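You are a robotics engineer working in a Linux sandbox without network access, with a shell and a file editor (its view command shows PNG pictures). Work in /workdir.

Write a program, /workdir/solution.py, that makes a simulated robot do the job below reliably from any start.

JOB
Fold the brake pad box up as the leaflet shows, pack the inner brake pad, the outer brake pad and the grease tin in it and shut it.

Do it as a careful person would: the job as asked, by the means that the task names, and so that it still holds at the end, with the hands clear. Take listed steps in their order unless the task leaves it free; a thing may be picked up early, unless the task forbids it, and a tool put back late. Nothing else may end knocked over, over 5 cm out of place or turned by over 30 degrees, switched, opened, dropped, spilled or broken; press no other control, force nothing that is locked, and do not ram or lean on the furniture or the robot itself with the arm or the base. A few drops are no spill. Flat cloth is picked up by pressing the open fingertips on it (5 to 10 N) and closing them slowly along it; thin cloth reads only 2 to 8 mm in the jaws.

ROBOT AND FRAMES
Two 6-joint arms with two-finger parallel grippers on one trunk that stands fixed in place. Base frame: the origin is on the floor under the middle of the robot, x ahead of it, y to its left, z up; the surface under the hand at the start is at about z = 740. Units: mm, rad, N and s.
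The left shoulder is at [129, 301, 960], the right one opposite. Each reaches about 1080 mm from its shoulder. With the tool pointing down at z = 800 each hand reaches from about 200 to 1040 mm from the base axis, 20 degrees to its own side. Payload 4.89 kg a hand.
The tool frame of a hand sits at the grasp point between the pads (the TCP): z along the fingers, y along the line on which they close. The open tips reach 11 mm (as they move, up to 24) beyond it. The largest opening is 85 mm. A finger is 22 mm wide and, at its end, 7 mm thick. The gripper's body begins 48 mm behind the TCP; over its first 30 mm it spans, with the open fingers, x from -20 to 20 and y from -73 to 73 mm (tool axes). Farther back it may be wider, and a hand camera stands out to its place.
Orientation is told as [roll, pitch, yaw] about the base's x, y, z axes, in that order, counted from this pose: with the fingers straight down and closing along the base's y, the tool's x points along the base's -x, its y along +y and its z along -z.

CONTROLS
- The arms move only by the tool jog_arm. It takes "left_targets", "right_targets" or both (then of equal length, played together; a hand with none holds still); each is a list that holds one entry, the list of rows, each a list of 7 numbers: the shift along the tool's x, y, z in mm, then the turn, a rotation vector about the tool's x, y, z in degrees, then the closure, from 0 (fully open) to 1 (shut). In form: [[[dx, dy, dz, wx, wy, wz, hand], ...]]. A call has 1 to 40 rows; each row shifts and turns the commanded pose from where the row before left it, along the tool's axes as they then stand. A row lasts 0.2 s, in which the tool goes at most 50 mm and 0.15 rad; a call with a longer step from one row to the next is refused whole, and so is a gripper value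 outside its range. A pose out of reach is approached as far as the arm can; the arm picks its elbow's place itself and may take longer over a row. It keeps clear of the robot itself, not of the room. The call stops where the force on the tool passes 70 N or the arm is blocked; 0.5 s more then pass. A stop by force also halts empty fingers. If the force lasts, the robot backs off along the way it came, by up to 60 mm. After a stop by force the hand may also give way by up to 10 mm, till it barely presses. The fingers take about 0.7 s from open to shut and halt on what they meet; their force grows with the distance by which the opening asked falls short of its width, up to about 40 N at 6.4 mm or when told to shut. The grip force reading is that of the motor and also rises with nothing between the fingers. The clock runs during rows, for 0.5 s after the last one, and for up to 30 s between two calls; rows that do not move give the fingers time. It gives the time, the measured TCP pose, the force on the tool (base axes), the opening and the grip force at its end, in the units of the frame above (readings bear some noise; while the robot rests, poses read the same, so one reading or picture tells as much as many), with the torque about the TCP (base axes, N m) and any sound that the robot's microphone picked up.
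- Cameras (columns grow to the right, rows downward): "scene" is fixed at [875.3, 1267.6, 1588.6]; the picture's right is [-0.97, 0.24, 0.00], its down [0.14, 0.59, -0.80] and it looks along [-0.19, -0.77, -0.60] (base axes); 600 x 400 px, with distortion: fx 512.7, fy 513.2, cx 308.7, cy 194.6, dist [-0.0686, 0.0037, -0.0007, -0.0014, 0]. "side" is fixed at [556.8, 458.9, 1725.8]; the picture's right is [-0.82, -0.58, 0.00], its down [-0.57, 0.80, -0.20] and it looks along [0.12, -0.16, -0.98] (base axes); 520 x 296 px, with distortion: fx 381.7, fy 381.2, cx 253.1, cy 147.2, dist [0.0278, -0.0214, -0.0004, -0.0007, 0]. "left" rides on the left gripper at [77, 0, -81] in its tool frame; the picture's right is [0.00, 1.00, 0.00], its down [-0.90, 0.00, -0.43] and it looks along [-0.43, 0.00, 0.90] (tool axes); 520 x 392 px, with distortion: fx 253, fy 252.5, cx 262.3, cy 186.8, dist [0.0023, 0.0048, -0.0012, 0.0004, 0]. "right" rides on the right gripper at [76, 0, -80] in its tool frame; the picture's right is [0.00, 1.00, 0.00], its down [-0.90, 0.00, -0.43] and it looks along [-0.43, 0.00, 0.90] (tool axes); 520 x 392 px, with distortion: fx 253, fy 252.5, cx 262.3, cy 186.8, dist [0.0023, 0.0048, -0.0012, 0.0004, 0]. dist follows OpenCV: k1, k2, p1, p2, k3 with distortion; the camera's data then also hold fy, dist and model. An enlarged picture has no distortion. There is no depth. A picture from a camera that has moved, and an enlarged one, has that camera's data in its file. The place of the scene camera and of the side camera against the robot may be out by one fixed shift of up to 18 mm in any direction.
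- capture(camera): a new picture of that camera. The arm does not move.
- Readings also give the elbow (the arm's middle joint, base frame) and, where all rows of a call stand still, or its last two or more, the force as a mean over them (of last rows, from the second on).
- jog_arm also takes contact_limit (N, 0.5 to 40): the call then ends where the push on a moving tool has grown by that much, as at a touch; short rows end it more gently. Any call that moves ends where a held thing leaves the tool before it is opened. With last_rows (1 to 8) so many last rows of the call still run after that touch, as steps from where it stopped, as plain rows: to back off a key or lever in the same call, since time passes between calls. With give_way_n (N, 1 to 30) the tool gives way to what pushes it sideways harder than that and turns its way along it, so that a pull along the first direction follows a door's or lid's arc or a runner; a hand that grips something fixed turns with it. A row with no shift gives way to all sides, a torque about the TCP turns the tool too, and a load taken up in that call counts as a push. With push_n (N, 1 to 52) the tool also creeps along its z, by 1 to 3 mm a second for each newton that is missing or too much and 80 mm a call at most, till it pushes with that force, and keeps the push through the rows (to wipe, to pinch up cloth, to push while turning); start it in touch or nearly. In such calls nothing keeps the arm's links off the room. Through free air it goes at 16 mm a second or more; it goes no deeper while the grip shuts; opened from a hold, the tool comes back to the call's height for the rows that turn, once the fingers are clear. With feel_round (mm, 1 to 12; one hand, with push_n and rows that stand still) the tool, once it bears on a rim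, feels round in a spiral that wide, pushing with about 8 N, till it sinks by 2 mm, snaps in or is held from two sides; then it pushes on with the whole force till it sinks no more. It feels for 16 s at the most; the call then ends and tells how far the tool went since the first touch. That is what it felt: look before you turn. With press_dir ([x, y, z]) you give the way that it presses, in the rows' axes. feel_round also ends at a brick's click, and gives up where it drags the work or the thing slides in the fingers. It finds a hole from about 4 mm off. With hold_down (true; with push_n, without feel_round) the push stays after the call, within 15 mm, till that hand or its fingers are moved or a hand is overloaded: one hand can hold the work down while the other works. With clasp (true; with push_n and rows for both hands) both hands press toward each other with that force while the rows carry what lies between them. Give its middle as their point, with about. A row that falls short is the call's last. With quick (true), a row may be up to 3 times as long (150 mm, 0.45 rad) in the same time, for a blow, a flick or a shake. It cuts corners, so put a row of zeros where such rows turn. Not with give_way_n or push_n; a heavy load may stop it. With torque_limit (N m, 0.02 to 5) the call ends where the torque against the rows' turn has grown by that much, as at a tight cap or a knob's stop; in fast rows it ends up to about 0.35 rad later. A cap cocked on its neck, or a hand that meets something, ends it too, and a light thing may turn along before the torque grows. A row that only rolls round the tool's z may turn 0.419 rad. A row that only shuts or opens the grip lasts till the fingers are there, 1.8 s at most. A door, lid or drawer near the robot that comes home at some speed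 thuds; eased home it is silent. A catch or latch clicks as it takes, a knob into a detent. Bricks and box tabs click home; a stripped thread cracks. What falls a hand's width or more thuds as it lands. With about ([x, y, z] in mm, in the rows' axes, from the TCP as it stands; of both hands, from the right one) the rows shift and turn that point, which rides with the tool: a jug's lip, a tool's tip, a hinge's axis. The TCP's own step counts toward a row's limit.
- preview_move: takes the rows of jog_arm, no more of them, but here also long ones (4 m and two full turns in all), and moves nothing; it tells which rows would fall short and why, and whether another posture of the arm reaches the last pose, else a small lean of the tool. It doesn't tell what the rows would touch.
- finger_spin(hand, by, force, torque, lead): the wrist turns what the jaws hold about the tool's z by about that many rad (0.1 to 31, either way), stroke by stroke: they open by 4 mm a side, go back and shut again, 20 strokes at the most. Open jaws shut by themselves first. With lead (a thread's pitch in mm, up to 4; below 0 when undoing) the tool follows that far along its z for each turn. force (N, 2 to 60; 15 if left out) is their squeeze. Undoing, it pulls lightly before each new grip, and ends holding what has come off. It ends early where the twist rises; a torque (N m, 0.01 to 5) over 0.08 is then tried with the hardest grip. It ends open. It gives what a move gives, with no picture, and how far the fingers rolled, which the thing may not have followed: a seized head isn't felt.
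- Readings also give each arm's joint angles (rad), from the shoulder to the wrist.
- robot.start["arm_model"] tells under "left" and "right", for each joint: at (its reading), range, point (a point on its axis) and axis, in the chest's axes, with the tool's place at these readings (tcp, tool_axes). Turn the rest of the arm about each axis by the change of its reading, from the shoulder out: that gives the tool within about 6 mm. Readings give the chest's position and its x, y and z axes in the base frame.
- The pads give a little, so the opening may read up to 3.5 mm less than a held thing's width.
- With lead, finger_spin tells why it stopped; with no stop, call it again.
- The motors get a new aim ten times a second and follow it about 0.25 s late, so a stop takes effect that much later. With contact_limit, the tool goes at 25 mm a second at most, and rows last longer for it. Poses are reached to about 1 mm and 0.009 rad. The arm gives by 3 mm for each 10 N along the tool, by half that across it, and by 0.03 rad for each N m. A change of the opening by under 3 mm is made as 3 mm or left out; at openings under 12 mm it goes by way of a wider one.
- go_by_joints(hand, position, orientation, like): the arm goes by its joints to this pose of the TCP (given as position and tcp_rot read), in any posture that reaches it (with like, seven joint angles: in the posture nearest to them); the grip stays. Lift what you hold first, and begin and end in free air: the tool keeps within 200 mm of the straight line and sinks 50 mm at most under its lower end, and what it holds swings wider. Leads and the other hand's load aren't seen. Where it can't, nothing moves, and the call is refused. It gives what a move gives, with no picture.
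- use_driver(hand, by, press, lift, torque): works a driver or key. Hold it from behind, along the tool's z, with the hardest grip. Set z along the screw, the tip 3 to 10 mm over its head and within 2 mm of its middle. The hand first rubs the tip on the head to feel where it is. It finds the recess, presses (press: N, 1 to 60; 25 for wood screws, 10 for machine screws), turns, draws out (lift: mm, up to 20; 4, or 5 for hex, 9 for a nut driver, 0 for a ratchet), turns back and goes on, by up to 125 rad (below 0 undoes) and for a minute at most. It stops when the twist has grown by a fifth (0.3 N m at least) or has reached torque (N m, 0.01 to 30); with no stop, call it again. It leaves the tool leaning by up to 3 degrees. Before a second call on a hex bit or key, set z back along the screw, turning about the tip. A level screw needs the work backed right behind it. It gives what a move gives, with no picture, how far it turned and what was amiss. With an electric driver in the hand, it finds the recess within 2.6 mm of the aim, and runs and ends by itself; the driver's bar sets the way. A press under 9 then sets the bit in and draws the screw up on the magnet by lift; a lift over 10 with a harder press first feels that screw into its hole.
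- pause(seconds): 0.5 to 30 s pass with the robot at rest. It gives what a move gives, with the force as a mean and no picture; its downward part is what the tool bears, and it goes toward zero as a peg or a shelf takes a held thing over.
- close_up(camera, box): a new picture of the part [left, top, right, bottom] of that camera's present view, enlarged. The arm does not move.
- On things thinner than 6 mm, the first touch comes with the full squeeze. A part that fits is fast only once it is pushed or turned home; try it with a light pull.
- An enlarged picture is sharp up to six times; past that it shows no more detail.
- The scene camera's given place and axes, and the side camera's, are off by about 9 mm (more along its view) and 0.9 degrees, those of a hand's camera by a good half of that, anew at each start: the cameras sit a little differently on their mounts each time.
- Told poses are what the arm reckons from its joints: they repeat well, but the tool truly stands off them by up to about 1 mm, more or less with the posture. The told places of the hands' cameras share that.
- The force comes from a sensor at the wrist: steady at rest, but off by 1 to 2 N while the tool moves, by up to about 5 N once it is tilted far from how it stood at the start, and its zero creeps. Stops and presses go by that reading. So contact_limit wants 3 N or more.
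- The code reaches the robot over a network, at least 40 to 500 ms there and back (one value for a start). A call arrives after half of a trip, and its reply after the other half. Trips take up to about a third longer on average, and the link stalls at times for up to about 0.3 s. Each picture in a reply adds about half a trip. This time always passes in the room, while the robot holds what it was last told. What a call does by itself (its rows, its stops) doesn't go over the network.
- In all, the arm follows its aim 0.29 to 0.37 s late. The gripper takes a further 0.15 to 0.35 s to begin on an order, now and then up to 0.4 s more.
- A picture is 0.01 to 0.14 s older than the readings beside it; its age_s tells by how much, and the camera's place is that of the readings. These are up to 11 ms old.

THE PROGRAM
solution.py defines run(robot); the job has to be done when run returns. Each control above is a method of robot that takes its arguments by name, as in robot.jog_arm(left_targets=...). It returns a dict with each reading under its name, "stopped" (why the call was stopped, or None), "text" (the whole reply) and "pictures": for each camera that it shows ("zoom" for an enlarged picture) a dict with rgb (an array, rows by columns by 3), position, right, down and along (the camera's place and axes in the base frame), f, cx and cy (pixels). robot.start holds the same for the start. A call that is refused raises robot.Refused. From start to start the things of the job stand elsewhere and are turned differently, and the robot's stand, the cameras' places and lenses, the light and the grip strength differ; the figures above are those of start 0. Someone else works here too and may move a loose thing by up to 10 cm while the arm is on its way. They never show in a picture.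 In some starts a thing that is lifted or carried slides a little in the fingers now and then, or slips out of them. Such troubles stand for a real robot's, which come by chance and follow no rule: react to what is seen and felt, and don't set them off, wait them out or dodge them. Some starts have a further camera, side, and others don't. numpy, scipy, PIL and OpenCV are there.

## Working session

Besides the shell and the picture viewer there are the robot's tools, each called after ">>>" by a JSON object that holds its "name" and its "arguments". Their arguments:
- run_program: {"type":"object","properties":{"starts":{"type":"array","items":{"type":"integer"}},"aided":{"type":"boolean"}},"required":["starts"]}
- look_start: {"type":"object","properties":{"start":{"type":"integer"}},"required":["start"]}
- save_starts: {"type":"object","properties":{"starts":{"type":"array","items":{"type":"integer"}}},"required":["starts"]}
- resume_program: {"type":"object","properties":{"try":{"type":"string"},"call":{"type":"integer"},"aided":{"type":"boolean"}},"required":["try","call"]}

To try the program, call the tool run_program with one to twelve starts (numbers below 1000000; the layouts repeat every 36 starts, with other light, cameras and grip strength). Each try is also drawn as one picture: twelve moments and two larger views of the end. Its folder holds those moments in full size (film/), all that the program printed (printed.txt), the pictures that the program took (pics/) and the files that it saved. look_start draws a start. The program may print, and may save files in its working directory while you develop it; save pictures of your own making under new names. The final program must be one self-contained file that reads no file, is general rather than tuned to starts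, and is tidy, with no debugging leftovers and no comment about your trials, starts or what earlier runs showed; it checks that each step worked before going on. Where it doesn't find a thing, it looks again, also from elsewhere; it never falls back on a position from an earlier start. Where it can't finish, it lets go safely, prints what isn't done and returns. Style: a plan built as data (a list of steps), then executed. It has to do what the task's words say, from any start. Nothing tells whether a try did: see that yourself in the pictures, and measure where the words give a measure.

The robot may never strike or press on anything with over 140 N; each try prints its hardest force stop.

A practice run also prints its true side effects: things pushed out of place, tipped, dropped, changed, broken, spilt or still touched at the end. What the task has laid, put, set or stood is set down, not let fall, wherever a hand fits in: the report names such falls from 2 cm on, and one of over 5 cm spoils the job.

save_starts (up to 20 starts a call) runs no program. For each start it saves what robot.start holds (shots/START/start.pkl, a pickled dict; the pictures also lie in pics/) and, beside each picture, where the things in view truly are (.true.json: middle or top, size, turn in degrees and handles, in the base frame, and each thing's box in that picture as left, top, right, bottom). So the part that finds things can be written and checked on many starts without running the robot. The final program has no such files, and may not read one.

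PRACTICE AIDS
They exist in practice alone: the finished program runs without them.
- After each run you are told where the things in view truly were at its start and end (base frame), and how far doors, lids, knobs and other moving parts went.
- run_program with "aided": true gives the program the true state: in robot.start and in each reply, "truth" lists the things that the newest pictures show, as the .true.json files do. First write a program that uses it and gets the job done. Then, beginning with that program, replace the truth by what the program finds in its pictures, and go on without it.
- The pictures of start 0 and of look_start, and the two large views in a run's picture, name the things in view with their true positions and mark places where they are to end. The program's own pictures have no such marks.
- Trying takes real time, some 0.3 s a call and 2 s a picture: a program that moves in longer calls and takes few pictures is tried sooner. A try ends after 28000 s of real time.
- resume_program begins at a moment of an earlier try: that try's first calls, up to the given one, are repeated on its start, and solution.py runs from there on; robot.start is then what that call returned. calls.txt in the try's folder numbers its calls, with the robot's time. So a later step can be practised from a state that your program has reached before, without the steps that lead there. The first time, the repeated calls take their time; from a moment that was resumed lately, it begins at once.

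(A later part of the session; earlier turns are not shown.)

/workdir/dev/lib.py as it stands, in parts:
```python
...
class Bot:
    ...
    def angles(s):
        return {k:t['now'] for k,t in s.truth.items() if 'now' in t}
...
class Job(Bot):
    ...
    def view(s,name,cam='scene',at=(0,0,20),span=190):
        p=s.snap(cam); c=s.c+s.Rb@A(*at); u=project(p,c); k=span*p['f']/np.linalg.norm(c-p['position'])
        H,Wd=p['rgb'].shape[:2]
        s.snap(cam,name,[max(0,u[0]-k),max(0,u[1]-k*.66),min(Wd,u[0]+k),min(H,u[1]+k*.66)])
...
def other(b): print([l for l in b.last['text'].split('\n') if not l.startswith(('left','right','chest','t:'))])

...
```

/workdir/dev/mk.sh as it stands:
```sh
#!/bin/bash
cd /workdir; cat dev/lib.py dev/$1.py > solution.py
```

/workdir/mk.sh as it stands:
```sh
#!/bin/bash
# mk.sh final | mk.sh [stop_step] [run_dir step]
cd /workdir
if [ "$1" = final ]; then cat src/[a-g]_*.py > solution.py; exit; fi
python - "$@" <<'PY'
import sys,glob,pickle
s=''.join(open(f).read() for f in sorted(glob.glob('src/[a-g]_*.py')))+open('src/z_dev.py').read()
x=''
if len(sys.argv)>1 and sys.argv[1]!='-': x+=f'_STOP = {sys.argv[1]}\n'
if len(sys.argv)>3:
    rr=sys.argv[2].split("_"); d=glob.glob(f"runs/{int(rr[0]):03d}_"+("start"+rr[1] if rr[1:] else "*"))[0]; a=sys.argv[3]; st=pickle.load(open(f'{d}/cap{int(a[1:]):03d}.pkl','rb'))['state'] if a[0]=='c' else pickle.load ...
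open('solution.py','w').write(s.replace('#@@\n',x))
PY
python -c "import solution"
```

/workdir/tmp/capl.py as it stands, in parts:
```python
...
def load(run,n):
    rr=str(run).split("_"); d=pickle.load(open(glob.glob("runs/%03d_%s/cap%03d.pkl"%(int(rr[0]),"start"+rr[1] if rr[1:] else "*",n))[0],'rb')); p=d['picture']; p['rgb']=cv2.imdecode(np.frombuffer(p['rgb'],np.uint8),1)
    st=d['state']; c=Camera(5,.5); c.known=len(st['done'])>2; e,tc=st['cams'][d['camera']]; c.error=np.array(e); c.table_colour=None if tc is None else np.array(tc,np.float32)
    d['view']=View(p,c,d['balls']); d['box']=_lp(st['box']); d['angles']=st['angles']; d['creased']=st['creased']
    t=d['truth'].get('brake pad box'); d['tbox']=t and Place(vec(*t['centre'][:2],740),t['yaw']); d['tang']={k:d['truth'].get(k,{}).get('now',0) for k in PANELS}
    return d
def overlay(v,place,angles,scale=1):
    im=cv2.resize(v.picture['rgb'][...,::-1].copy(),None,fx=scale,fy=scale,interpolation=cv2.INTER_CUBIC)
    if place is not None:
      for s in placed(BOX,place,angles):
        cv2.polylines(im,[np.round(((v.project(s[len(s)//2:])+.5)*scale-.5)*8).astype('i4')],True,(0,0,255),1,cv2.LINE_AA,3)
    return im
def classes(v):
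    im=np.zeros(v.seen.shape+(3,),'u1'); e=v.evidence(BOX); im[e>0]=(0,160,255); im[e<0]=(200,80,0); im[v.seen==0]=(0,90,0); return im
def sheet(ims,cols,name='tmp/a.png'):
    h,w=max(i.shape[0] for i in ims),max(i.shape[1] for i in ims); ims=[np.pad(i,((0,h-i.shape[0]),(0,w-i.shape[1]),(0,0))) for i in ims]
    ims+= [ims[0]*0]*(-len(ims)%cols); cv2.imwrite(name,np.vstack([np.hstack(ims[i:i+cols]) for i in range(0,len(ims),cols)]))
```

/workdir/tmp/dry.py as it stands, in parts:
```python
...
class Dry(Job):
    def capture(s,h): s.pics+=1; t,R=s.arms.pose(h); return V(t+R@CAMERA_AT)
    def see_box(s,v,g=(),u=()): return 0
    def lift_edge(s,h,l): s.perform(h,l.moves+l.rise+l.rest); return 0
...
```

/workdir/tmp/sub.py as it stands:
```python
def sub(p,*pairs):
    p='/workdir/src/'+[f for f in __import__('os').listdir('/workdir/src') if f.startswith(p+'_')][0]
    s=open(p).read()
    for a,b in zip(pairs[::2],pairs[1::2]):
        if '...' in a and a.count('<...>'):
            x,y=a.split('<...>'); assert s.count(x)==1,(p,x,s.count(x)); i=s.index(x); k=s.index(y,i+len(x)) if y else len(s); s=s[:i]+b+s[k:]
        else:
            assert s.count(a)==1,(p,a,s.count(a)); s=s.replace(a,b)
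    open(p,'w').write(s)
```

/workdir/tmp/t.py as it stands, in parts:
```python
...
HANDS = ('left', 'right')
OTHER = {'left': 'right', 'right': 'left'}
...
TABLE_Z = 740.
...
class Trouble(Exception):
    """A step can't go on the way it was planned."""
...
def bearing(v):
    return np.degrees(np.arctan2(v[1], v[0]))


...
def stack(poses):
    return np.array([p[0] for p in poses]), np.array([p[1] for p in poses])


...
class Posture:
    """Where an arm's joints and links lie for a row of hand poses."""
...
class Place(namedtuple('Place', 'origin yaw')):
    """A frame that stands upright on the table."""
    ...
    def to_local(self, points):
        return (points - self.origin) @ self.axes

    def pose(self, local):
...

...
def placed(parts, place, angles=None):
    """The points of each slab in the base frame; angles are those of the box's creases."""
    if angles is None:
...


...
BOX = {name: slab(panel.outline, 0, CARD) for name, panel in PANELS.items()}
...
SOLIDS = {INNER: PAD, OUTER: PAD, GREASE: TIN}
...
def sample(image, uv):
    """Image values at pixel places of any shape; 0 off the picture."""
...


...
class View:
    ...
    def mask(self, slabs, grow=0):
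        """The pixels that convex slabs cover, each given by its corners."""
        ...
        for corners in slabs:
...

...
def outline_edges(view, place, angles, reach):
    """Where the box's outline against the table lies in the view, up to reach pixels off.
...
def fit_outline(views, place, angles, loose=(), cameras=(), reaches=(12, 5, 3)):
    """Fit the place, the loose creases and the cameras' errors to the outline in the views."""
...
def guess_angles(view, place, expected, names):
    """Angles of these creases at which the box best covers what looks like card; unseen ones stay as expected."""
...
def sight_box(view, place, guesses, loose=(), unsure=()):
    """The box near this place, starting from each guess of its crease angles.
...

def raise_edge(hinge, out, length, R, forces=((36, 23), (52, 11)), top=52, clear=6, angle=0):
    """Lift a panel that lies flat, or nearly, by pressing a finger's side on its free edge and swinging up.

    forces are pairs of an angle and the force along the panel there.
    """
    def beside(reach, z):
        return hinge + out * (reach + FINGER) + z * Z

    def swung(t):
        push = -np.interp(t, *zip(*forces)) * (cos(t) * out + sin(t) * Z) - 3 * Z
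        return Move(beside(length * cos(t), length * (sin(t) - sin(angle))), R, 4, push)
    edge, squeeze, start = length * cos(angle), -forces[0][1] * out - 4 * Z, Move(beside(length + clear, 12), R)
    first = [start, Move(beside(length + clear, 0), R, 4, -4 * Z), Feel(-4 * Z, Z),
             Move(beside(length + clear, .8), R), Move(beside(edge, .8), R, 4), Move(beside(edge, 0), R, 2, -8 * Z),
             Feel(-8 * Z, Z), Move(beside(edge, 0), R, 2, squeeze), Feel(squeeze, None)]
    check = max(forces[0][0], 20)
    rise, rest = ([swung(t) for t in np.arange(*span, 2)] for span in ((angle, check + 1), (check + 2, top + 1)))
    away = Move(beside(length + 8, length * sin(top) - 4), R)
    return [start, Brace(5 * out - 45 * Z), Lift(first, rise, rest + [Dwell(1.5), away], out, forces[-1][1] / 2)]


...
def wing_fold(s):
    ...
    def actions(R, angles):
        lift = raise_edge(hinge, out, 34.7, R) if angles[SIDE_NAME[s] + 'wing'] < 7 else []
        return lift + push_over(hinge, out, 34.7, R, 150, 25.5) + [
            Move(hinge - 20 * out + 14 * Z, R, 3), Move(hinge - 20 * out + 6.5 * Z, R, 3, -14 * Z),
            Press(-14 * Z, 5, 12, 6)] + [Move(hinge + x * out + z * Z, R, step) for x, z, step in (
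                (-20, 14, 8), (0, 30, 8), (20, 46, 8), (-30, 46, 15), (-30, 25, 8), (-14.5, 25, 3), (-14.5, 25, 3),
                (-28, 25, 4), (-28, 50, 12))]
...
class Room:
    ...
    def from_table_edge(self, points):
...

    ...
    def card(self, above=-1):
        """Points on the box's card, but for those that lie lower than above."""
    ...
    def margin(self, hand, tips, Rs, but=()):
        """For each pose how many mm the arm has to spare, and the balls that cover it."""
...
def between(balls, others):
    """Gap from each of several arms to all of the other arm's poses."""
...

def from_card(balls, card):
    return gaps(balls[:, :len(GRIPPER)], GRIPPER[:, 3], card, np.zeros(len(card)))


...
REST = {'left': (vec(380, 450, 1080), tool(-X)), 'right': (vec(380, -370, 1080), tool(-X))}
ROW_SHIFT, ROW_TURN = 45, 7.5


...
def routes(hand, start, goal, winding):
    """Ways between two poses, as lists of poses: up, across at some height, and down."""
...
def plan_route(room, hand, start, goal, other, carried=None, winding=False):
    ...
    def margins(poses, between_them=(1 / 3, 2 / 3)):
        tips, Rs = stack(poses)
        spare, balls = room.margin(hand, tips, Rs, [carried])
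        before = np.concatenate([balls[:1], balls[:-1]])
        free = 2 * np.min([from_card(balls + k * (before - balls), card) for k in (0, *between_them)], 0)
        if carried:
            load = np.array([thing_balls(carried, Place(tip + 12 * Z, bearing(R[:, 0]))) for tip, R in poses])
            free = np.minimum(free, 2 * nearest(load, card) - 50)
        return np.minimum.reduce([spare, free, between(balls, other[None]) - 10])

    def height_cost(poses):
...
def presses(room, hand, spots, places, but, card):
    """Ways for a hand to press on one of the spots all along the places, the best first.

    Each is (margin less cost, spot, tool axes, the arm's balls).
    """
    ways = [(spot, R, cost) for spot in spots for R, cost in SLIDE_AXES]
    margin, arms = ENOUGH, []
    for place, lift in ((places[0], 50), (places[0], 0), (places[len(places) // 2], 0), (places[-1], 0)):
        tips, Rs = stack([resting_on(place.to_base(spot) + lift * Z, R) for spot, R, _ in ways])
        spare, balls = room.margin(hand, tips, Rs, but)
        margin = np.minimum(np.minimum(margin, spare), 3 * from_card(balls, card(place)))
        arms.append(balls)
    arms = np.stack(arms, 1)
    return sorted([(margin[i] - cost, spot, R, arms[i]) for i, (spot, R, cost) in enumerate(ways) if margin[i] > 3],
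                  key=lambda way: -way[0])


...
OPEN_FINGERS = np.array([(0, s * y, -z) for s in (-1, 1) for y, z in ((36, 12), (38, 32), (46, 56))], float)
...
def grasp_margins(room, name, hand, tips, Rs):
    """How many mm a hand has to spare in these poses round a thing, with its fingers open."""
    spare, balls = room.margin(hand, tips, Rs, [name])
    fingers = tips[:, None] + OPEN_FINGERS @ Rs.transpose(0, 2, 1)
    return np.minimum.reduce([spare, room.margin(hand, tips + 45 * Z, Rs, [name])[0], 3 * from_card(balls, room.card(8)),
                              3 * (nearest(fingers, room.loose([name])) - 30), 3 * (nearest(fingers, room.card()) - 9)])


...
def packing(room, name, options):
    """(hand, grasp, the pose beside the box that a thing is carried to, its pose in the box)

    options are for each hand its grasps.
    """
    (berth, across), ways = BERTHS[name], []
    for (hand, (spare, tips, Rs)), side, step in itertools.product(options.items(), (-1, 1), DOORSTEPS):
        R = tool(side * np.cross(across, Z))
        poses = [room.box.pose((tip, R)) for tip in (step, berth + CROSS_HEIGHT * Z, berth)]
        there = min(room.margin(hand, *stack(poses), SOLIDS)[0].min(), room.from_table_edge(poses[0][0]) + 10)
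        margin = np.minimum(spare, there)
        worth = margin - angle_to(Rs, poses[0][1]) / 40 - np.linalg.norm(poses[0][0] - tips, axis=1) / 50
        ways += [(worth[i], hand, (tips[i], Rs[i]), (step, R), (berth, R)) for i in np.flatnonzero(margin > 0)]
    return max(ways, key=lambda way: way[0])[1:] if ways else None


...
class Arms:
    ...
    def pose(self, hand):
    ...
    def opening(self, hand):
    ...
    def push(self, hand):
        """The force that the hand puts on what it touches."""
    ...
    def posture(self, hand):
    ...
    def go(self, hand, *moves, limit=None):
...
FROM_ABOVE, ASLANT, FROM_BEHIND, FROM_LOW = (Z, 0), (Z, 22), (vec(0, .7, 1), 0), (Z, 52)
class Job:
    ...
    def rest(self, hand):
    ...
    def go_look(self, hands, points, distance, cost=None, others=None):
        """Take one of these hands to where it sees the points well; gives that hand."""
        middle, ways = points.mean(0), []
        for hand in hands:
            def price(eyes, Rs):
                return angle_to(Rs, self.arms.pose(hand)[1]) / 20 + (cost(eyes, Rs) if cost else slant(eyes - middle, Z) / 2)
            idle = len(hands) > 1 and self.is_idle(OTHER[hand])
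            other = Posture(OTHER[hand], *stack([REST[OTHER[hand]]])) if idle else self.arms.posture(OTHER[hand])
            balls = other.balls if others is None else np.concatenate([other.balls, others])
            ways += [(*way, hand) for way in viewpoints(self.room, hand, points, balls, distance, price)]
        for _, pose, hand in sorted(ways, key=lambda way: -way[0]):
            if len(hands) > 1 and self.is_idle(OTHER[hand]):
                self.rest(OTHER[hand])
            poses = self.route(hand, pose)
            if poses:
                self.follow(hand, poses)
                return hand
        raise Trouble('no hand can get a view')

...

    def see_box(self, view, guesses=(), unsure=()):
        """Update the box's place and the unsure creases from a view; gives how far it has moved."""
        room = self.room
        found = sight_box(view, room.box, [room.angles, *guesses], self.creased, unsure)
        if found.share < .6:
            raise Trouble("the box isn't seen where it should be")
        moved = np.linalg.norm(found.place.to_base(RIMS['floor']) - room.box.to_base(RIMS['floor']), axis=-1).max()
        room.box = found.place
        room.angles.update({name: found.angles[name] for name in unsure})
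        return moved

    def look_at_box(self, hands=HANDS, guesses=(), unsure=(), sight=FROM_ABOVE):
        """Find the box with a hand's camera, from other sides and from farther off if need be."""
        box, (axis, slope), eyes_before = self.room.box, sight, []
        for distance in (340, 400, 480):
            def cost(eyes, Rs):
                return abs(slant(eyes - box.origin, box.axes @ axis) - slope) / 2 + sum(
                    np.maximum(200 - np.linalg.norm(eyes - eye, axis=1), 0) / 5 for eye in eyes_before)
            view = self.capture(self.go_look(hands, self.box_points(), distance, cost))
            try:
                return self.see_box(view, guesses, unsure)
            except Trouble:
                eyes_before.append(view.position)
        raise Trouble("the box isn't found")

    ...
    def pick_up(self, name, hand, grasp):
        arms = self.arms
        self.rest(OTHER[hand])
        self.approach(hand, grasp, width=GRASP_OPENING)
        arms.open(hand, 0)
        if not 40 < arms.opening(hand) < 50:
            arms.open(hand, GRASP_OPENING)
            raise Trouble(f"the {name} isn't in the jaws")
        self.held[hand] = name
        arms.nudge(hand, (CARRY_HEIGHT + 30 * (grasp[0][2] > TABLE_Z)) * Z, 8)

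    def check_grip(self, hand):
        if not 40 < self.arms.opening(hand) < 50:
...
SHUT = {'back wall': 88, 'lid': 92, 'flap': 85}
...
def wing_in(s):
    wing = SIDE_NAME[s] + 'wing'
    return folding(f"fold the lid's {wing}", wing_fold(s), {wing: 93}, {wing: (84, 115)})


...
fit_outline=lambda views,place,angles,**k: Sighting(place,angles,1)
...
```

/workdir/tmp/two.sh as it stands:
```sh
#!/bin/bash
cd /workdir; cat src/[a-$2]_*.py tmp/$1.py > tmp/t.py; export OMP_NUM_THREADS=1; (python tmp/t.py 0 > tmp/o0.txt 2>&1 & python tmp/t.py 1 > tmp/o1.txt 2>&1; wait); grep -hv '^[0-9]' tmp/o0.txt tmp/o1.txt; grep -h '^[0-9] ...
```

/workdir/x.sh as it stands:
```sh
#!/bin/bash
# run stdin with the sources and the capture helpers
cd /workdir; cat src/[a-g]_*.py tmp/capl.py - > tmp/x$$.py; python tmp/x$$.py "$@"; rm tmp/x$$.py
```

```bash
cd /workdir/tmp; cat > e4.py <<'EOF'
from sub import sub
sub('d',"forces=((36, 23), (52, 11))","forces=((36, 20), (52, 10))",
"(-14.5, 25, 3), (-14.5, 25, 3)","(-16, 25, 3), (-16, 25, 3)")
sub('e',
"ROW_SHIFT, ROW_TURN = 45, 7.5\n",'''RESTING = {hand: Posture(hand, *stack([REST[hand]])).balls for hand in HANDS}
ROW_SHIFT, ROW_TURN = 45, 7.5
''',
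"        return np.minimum.reduce([spare, free, between(balls, other[None]) - 10])\n<...>def side_step",
'''        return np.array([spare, free, between(balls, other[None]) - 10])

    def cost(poses):
        """An end may lie closer to something than is wanted; the way has to get clear from there."""
        tips, spare = stack(poses)[0], margins(poses)
        away = np.linalg.norm(tips - tips[[0, -1], None], axis=-1)
        if (spare < np.minimum((ends[..., None] + away / 10).min(1), 2) - 2).any():
            return np.inf
        return (len(poses) + (np.maximum(20 - spare.min(0), 0) ** 2).sum() / 40
                + bool(carried) * (tips[:, 2] - TABLE_Z).sum() / 50)
    ends = margins([start, goal], ())
    if ends[2, 1] < -8:
        return None
    ways = [(cost([start] + poses), poses) for poses in routes(hand, start, goal, winding)]
    price, poses = min(ways, key=lambda way: way[0], default=(np.inf, None))
    return poses if price < np.inf else None


''',
"        margin = np.minimum(np.minimum(margin, spare), 3 * from_card(balls, card(place)))\n",
'''        margin = np.minimum.reduce([spare.clip(None, margin), 3 * from_card(balls, card(place)), alone(hand, balls)])
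''',
"def from_card(balls, card):",'''def alone(hand, balls):
    """The margin that an arm has from the other one at its rest."""
    return between(balls, RESTING[OTHER[hand]]) - 15


def from_card(balls, card):''',
'''    fingers = tips[:, None] + OPEN_FINGERS @ Rs.transpose(0, 2, 1)
    return np.minimum.reduce([spare, room.margin(hand, tips + 45 * Z, Rs, [name])[0], 3 * from_card(balls, room.card(8)),
''','''    above, balls_above = room.margin(hand, tips + 45 * Z, Rs, [name])
    fingers = tips[:, None] + OPEN_FINGERS @ Rs.transpose(0, 2, 1)
    return np.minimum.reduce([spare, above, alone(hand, balls_above), 3 * from_card(balls, room.card(8)),
''',
'''        there = min(room.margin(hand, *stack(poses), SOLIDS)[0].min(), room.from_table_edge(poses[0][0]) + 10)
''','''        there, balls = room.margin(hand, *stack(poses), SOLIDS)
        there = min(there.min(), alone(hand, balls).min(), room.from_table_edge(poses[0][0]) + 10)
''')
sub('g',
'''            other = Posture(OTHER[hand], *stack([REST[OTHER[hand]]])) if idle else self.arms.posture(OTHER[hand])
            balls = other.balls if others is None else np.concatenate([other.balls, others])
''','''            other = RESTING[OTHER[hand]] if idle else self.arms.posture(OTHER[hand]).balls
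            balls = other if others is None else np.concatenate([other, others])
''',
"def see_box(self, view, guesses=(), unsure=()):","def see_box(self, view, guesses=(), unsure=(), least=.75):",
"if found.share < .6:\n            raise Trouble(\"the box isn't seen","if found.share < least:\n            raise Trouble(\"the box isn't seen",
"for distance in (340, 400, 480):","for distance, least in ((340, .85), (380, .85), (430, .75), (480, .6)):",
"return self.see_box(view, guesses, unsure)","return self.see_box(view, guesses, unsure, least)",
'''        arms = self.arms
        for hand in sorted(HANDS, key<...>    def let_go''','''        arms = self.arms
        self.pressing.clear()
        for hand in sorted(HANDS, key=lambda hand: np.linalg.norm(arms.push(hand))):
            tip, R = arms.pose(hand)
            if hand in self.held and not 40 < arms.opening(hand) < 50:
                self.room.things[self.held.pop(hand)] = Place(tip * (1, 1, 0) + TABLE_Z * Z, bearing(R[:, 0]))
            if tip[2] < TABLE_Z + 80:
                with contextlib.suppress(Trouble):
                    arms.go(hand, (tip, R, 4), (tip + (TABLE_Z + 85 - tip[2]) * Z, R, 12))

''',
"{wing: 93}, {wing: (84, 115)}","{wing: 96}, {wing: (92, 110)}")
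EOF
python e4.py; cd ..; sed -i 's/def see_box(s,v,g=(),u=())/def see_box(s,v,g=(),u=(),l=0)/' tmp/dry.py; grep -h "see share" runs/07[03]_*/log.txt | awk '{print $5}' | sort | uniq -c | head; grep -h "see share 0.[0-8]" runs/07[03]_*/log.txt | cut -c1-150; (tmp/two.sh dry g > tmp/dry.out 2>&1 &)
```

```text
      1 0.60
      1 0.63
      1 0.65
      1 0.71
      1 0.73
      2 0.80
      1 0.81
      1 0.82
      1 0.85
      1 0.86
[195 482] see share 0.65 moved 0.7 box [ 592.7 -123.2] 101.7 err [0.8 0.2] -0.3 | ls=94/92 lfe=91/87 lbe=89/88 rs=94/95 rfe=-44/-44 rbe=-44/-44
[143 361] see share 0.71 moved 1.0 box [600.2 165.5] 130.8 err [ 0.3 -2. ] -0.2 | ls=94/95 lfe=-44/-44 lbe=-44/-44 rs=96/95 rfe=-44/-45 rbe=-44/-45
[169 442] see share 0.60 moved 2.0 box [601.4 163. ] 130.7 err [-1.6 -0.5] 0.7 | ls=94/92 lfe=88/85 lbe=87/88 rs=96/95 rfe=-44/-44 rbe=-44/-45
[185 481] see share 0.81 moved 39.4 box [543.1 212.9] 171.2 err [-0.1  0.1] 0.2 | ls=97/95 lfe=-44/-45 lbe=-44/-45 rs=98/95 rfe=-44/-44 rbe=-44/-44
[198 512] see share 0.85 moved 11.4 box [561.4 183.5] 170.8 err [ 0.8 -1.4] -0.2 | ls=97/95 lfe=-44/-45 lbe=-44/-45 rs=98/95 rfe=-44/-44 rbe=-44/-44
[110 254] see share 0.82 moved 0.6 box [512.5 -69.9] 264.8 err [0.8 0.6] -0.2 | ls=93/94 lfe=-44/-44 lbe=-44/-44
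[189 441] see share 0.63 moved 0.9 box [ 570.1 -209.8] 51.4 err [-0.4  0.8] 0.4 | ls=96/95 lfe=-44/-45 lbe=-44/-45 rs=97/95 rfe=-44/-44 rbe=-44/-44
[138 357] see share 0.86 moved 3.4 box [611.4 186.2] 170.3 err [0.4 0.8] 0.3 | ls=97/96 lfe=-44/-45? lbe=-44/-45
[504 1324] see share 0.73 moved 59.4 box [650.9 244.7] 167.7 err [ -8.7 -54.3] -1.3 | fw=90/89? wt=90/88 iw=90/91 bw=39/47 lid=24/24 flap=19/51 ls=94/
[541 1439] see share 0.80 moved 3.1 box [634.5 202.7] 168.9 err [0.2 1.3] -0.1 | fw=90/89 wt=90/87 iw=90/92 bw=49/47? lid=23/24 flap=16/51 ls=94/91 lf
[558 1489] see share 0.80 moved 4.5 box [637.2 208. ] 169.1 err [-0.2 -0. ] 0.1 | fw=90/89 wt=90/87 iw=90/92 bw=51/48? lid=22/24 flap=15/51 ls=94/91 l
```

```bash
cd /workdir; ./x.sh <<'EOF'
ims=[]
for r,n in (('70_7',169),('73_13',189),('73_15',504)):
    d=load(r,n); v=d['view']; f=sight_box(v,d['box'],[d['angles']],d['creased']); e=outline_edges(v,f.place,f.angles,3); print(f.share,len(e[0]),e[-1])
    im=overlay(v,f.place,f.angles)
    for p in e[3]: cv2.circle(im,tuple(int(x) for x in p),2,(0,255,0),-1)
    ims+=[im,classes(v)]
sheet(ims[::2]+ims[1::2],3)
EOF
```

```text
0.6022727272727273 107 177
0.6311475409836066 161 246
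0.32589285714285715 95 221
```

View /workdir/tmp/a.png

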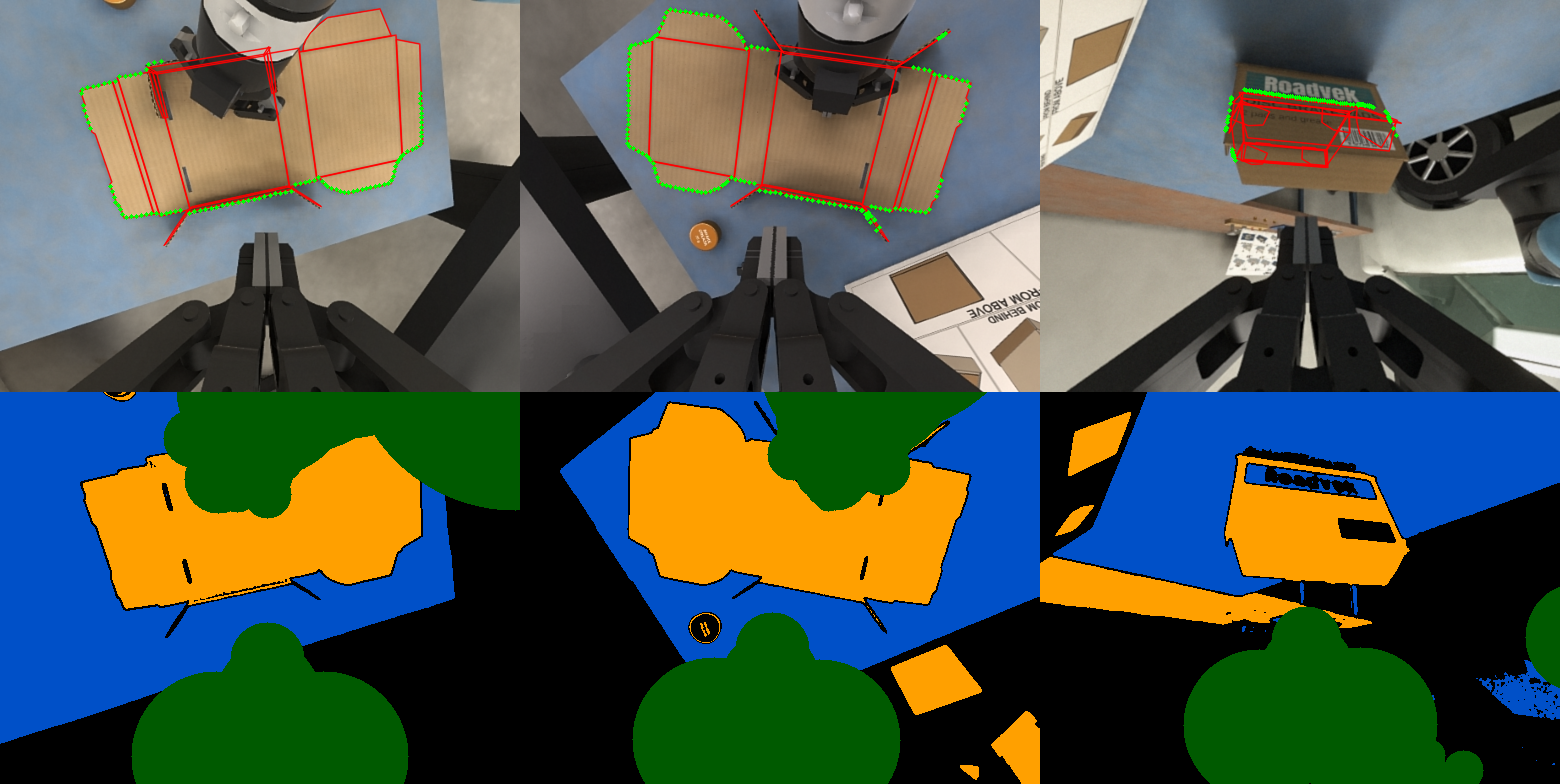

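```bash
cd /workdir; cat > tmp/seetest.py <<'EOF'
import glob,re
SH={'back wall': 88, 'lid': 92, 'flap': 85}
for r,n in [('73_15',k) for k in (504,521,538,555,572)]+[('70_6',465),('70_6',488),('73_8',498),('73_11',497),('73_12',472)]:
    try: d=load(r,n)
    except Exception as e: print(r,n,'none'); continue
    v=d['view']; t0=time.time(); f=sight_box(v,d['box'],[d['angles'],{**d['angles'],**SH}],d['creased'],list(SH))
    print(r,n,round(f.share,2),d['tbox'].to_local(f.place.origin)[:2],[(round(d['angles'][k]),round(f.angles[k]),round(d['tang'][k])) for k in SH],round(time.time()-t0,1))
for r,n in (('70_7',169),('73_13',189)):
    d=load(r,n); v=d['view']; print(sight_box(v,d['box'],[d['angles']],d['creased']).share)
EOF
./x.sh < tmp/seetest.py; cd tmp; cat > e5.py <<'EOF'
from sub import sub
sub('c',
'''    covered = sample(view.mask(placed(BOX, place, angles)), lines[:, (steps >= 2) & (steps <= 4)])
    keep = (covered.max(1) < .5) & (sample''','''    covered = sample(view.mask(placed(BOX, place, angles)), lines)
    keep = (covered[:, (steps >= 2) & (steps <= 4)].max(1) < .5) & (sample''',
'''lines[:, 2 * reach + 12]) > .5)
''','''lines[:, 2 * reach + 12]) > .5)
    due &= covered[keep, 2 * reach - 4] > .5
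''',
'''            rough = fit_outline([view], start, angles, reaches=(12, 5)).place
''','''            rough = fit_outline([view], start, guess_angles(view, start, angles, unsure), reaches=(12, 5)).place
''')
EOF
python e5.py; cd ..; echo; ./x.sh < tmp/seetest.py
```

```text
73_15 504 0.73 [ -8.7 -54.3] [(27, 39, 47), (20, 24, 24), (51, 19, 51)] 3.4
73_15 521 0.95 [-0.9  0.3] [(39, 42, 44), (24, 25, 22), (19, 60, 51)] 0.8
73_15 538 0.98 [-1.2  2.8] [(42, 49, 47), (25, 23, 24), (60, 16, 51)] 0.7
73_15 555 0.96 [-0.6  3.7] [(49, 51, 48), (23, 22, 24), (16, 15, 51)] 0.5
73_15 572 0.93 [-0.8  4.9] [(51, 51, 47), (22, 21, 23), (15, 16, 50)] 0.4
70_6 465 0.99 [ 0.3 -1.7] [(22, 85, 86), (17, 86, 84), (56, 68, 90)] 0.5
70_6 488 0.99 [-0.2 -0.6] [(85, 86, 86), (86, 85, 84), (56, 66, 90)] 0.4
73_8 498 1.0 [ 1.  -1.5] [(88, 87, 87), (92, 91, 95), (85, 85, 85)] 0.4
73_11 497 0.99 [-0.  -0.2] [(88, 92, 87), (92, 87, 94), (85, 84, 85)] 0.3
73_12 472 1.0 [-2.1  0.3] [(88, 88, 87), (92, 90, 94), (85, 85, 86)] 0.6
0.6022727272727273
0.6311475409836066

73_15 504 0.98 [-0.3  0.3] [(27, 50, 47), (20, 21, 24), (51, 65, 51)] 0.5
73_15 521 0.94 [-0.9  0.3] [(39, 42, 44), (24, 25, 22), (19, 26, 51)] 0.7
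73_15 538 0.95 [-1.3  2.8] [(42, 49, 47), (25, 23, 24), (60, 70, 51)] 0.6
73_15 555 0.98 [-0.6  3.7] [(49, 51, 48), (23, 22, 24), (16, 15, 51)] 0.5
73_15 572 0.96 [-0.8  4.9] [(51, 51, 47), (22, 21, 23), (15, 16, 50)] 0.5
70_6 465 0.97 [ 0.3 -2.5] [(22, 84, 86), (17, 87, 84), (56, 68, 90)] 0.7
70_6 488 0.99 [-0.3 -0.6] [(85, 86, 86), (86, 85, 84), (56, 66, 90)] 0.6
73_8 498 1.0 [ 1.  -1.5] [(88, 87, 87), (92, 91, 95), (85, 85, 85)] 0.4
73_11 497 0.99 [-0.  -0.2] [(88, 92, 87), (92, 87, 94), (85, 84, 85)] 0.4
73_12 472 1.0 [-2.1  0.3] [(88, 88, 87), (92, 90, 94), (85, 85, 86)] 0.5
0.9906542056074766
0.9565217391304348
```

```bash
cd /workdir/tmp; cat > e6.py <<'EOF'
from sub import sub
sub('g',"unsure=SHUT, sight=FROM_LOW)\n","""unsure=SHUT, sight=FROM_LOW)
        if room.angles['back wall'] + room.angles['lid'] < 174:
            raise Trouble('the lid stands ajar')
""")
EOF
python e6.py; cd ..; ./mk.sh; sleep 240; cat tmp/dry.out | cut -c1-200; cat tmp/o0.txt tmp/o1.txt | wc -l
```

```text
25
```

```bash
cd /workdir; sleep 150; cat tmp/dry.out | cut -c1-200
```

```text
0 o>l117 g>l225 boxl:175/0 boxlr:0/-18 at [623. 210.] 110 m11 | 960s 310c 47p cpu 51
1 o>l387 boxl:208/0 boxl:120/0 at [553. 215.] 128 m25 | 916s 293c 45p cpu 21
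2 o>l279 g>l270 boxl:193/0 boxl:122/0 at [651. 124.] 106 m13 padl:105/0 | 1006s 316c 49p cpu 38
3 boxl:34/0 at [696.  14.] 339 m21 padl:95/0 padr:54/0 | 961s 285c 46p cpu 24
4 boxl:161/0 at [534.  21.] 353 m25 | 884s 272c 42p cpu 14
5 boxl:120/0 at [ 571. -111.] 95 m22 boxl:72/0 padr:121/0 tinr:30/0 | 970s 297c 47p cpu 21
6 boxl:192/0 at [497. -95.] 279 m24 padr:47/0 | 946s 280c 44p cpu 16
7 o>l166 boxl:204/0 at [606. 165.] 132 m25 padl:105/0 | 934s 294c 46p cpu 20
8 g>l153 boxl:136/0 boxlr:0/54 at [523. 245.] 183 m18 | 929s 299c 45p cpu 37
9 o>r106 g>r108 boxl:107/0 boxlr:0/36 at [662. -59.] 117 m25 padr:87/0 | 1033s 321c 49p cpu 26
10 boxl:120/0 boxlr:0/18 at [625. -55.] 107 m25 | 952s 289c 43p cpu 17
11 o>l268 g>l240 boxl:208/0 boxl:129/0 at [586. 215.] 100 m11 | 969s 305c 47p cpu 33
12 o>l47 boxl:196/0 boxl:144/0 at [462. -86.] 266 m22 padr:75/0 | 1028s 305c 47p cpu 24
13 i>r135 o>r211 g>r223 boxl:208/0 boxl:129/0 at [ 575. -211.] 54 m25 | 992s 322c 49p cpu 24
14 o>r171 boxl:198/0 g>l67 boxl:48/0 at [655.  77.] 114 m25 padl:90/0 | 989s 314c 49p cpu 21
15 g>l75 boxl:54/0 boxlr:0/36 at [632. 291.] 175 m18 padl:45/0 | 943s 300c 47p cpu 33
16 o>l384 g>l318 padl:54/0 i>l34 boxl:208/0 boxl:120/0 at [537. 150.] 304 m24 | 1044s 330c 51p cpu 32
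17 boxl:190/0 g>l95 boxl:99/0 at [587. 163.] 144 m25 padl:47/0 | 952s 301c 47p cpu 21
18 boxl:204/0 at [569. 189.] 142 m21 | 878s 272c 42p cpu 15
19 boxl:187/0 at [581. 165.] 150 m20 padl:60/0 | 904s 281c 44p cpu 17
20 o>l215 g>l221 boxl:208/0 boxl:120/0 at [439.  99.] 282 m21 | 973s 304c 47p cpu 24
21 o>l354 g>l218 boxl:197/0 boxl:187/0 at [576. 151.] 340 m25 padl:45/0 | 1039s 317c 49p cpu 24
22 o>r229 boxl:175/0 at [ 602. -109.] 107 m25 | 938s 286c 44p cpu 16
23 boxlr:0/36 at [ 618. -121.] 121 m25 padr:225/0 | 953s 288c 44p cpu 17
24 o>l170 boxl:206/0 boxlr:0/18 at [602. 174.] 123 m25 padl:76/0 | 957s 307c 47p cpu 25
25 o>l197 g>l197 boxl:200/0 boxl:193/0 at [588. 150.] 332 m25 padl:30/0 | 977s 314c 49p cpu 21
26 g>l91 o>l256 boxl:154/0 at [661. 178.] 99 m10 boxlr:0/36 padl:75/0 | 989s 318c 49p cpu 27
27 g>r95 boxl:122/0 boxlr:0/36 at [659. -62.] 116 m25 padr:54/0 padr:45/0 | 1012s 316c 49p cpu 22
28 boxl:168/0 at [616. -71.] 106 m25 | 916s 274c 42p cpu 14
29 boxl:87/0 at [605. 174.] 124 m25 padl:142/0 | 902s 279c 44p cpu 16
30 i>l309 g>l183 boxl:209/0 boxl:76/0 at [599. 197.] 119 m18 | 960s 308c 47p cpu 30
31 boxl:129/0 boxlr:0/18 at [ 611. -118.] 109 m25 boxl:24/0 | 960s 294c 44p cpu 17
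32 o>l462 g>l450 padl:15/0 i>l47 boxl:202/0 boxl:192/0 boxl:54/0 at [623. 184.] 113 m14 | 1050s 338c 52p cpu 39
33 boxl:107/0 at [607. 189.] 125 m19 padl:120/0 | 893s 279c 44p cpu 19
34 g>l151 boxl:192/0 boxl:87/0 at [579. 136.] 162 m25 | 951s 295c 45p cpu 18
35 o>l91 g>l291 boxl:140/0 at [554. 186.] 308 m24 padl:60/0 | 952s 303c 48p cpu 19
```

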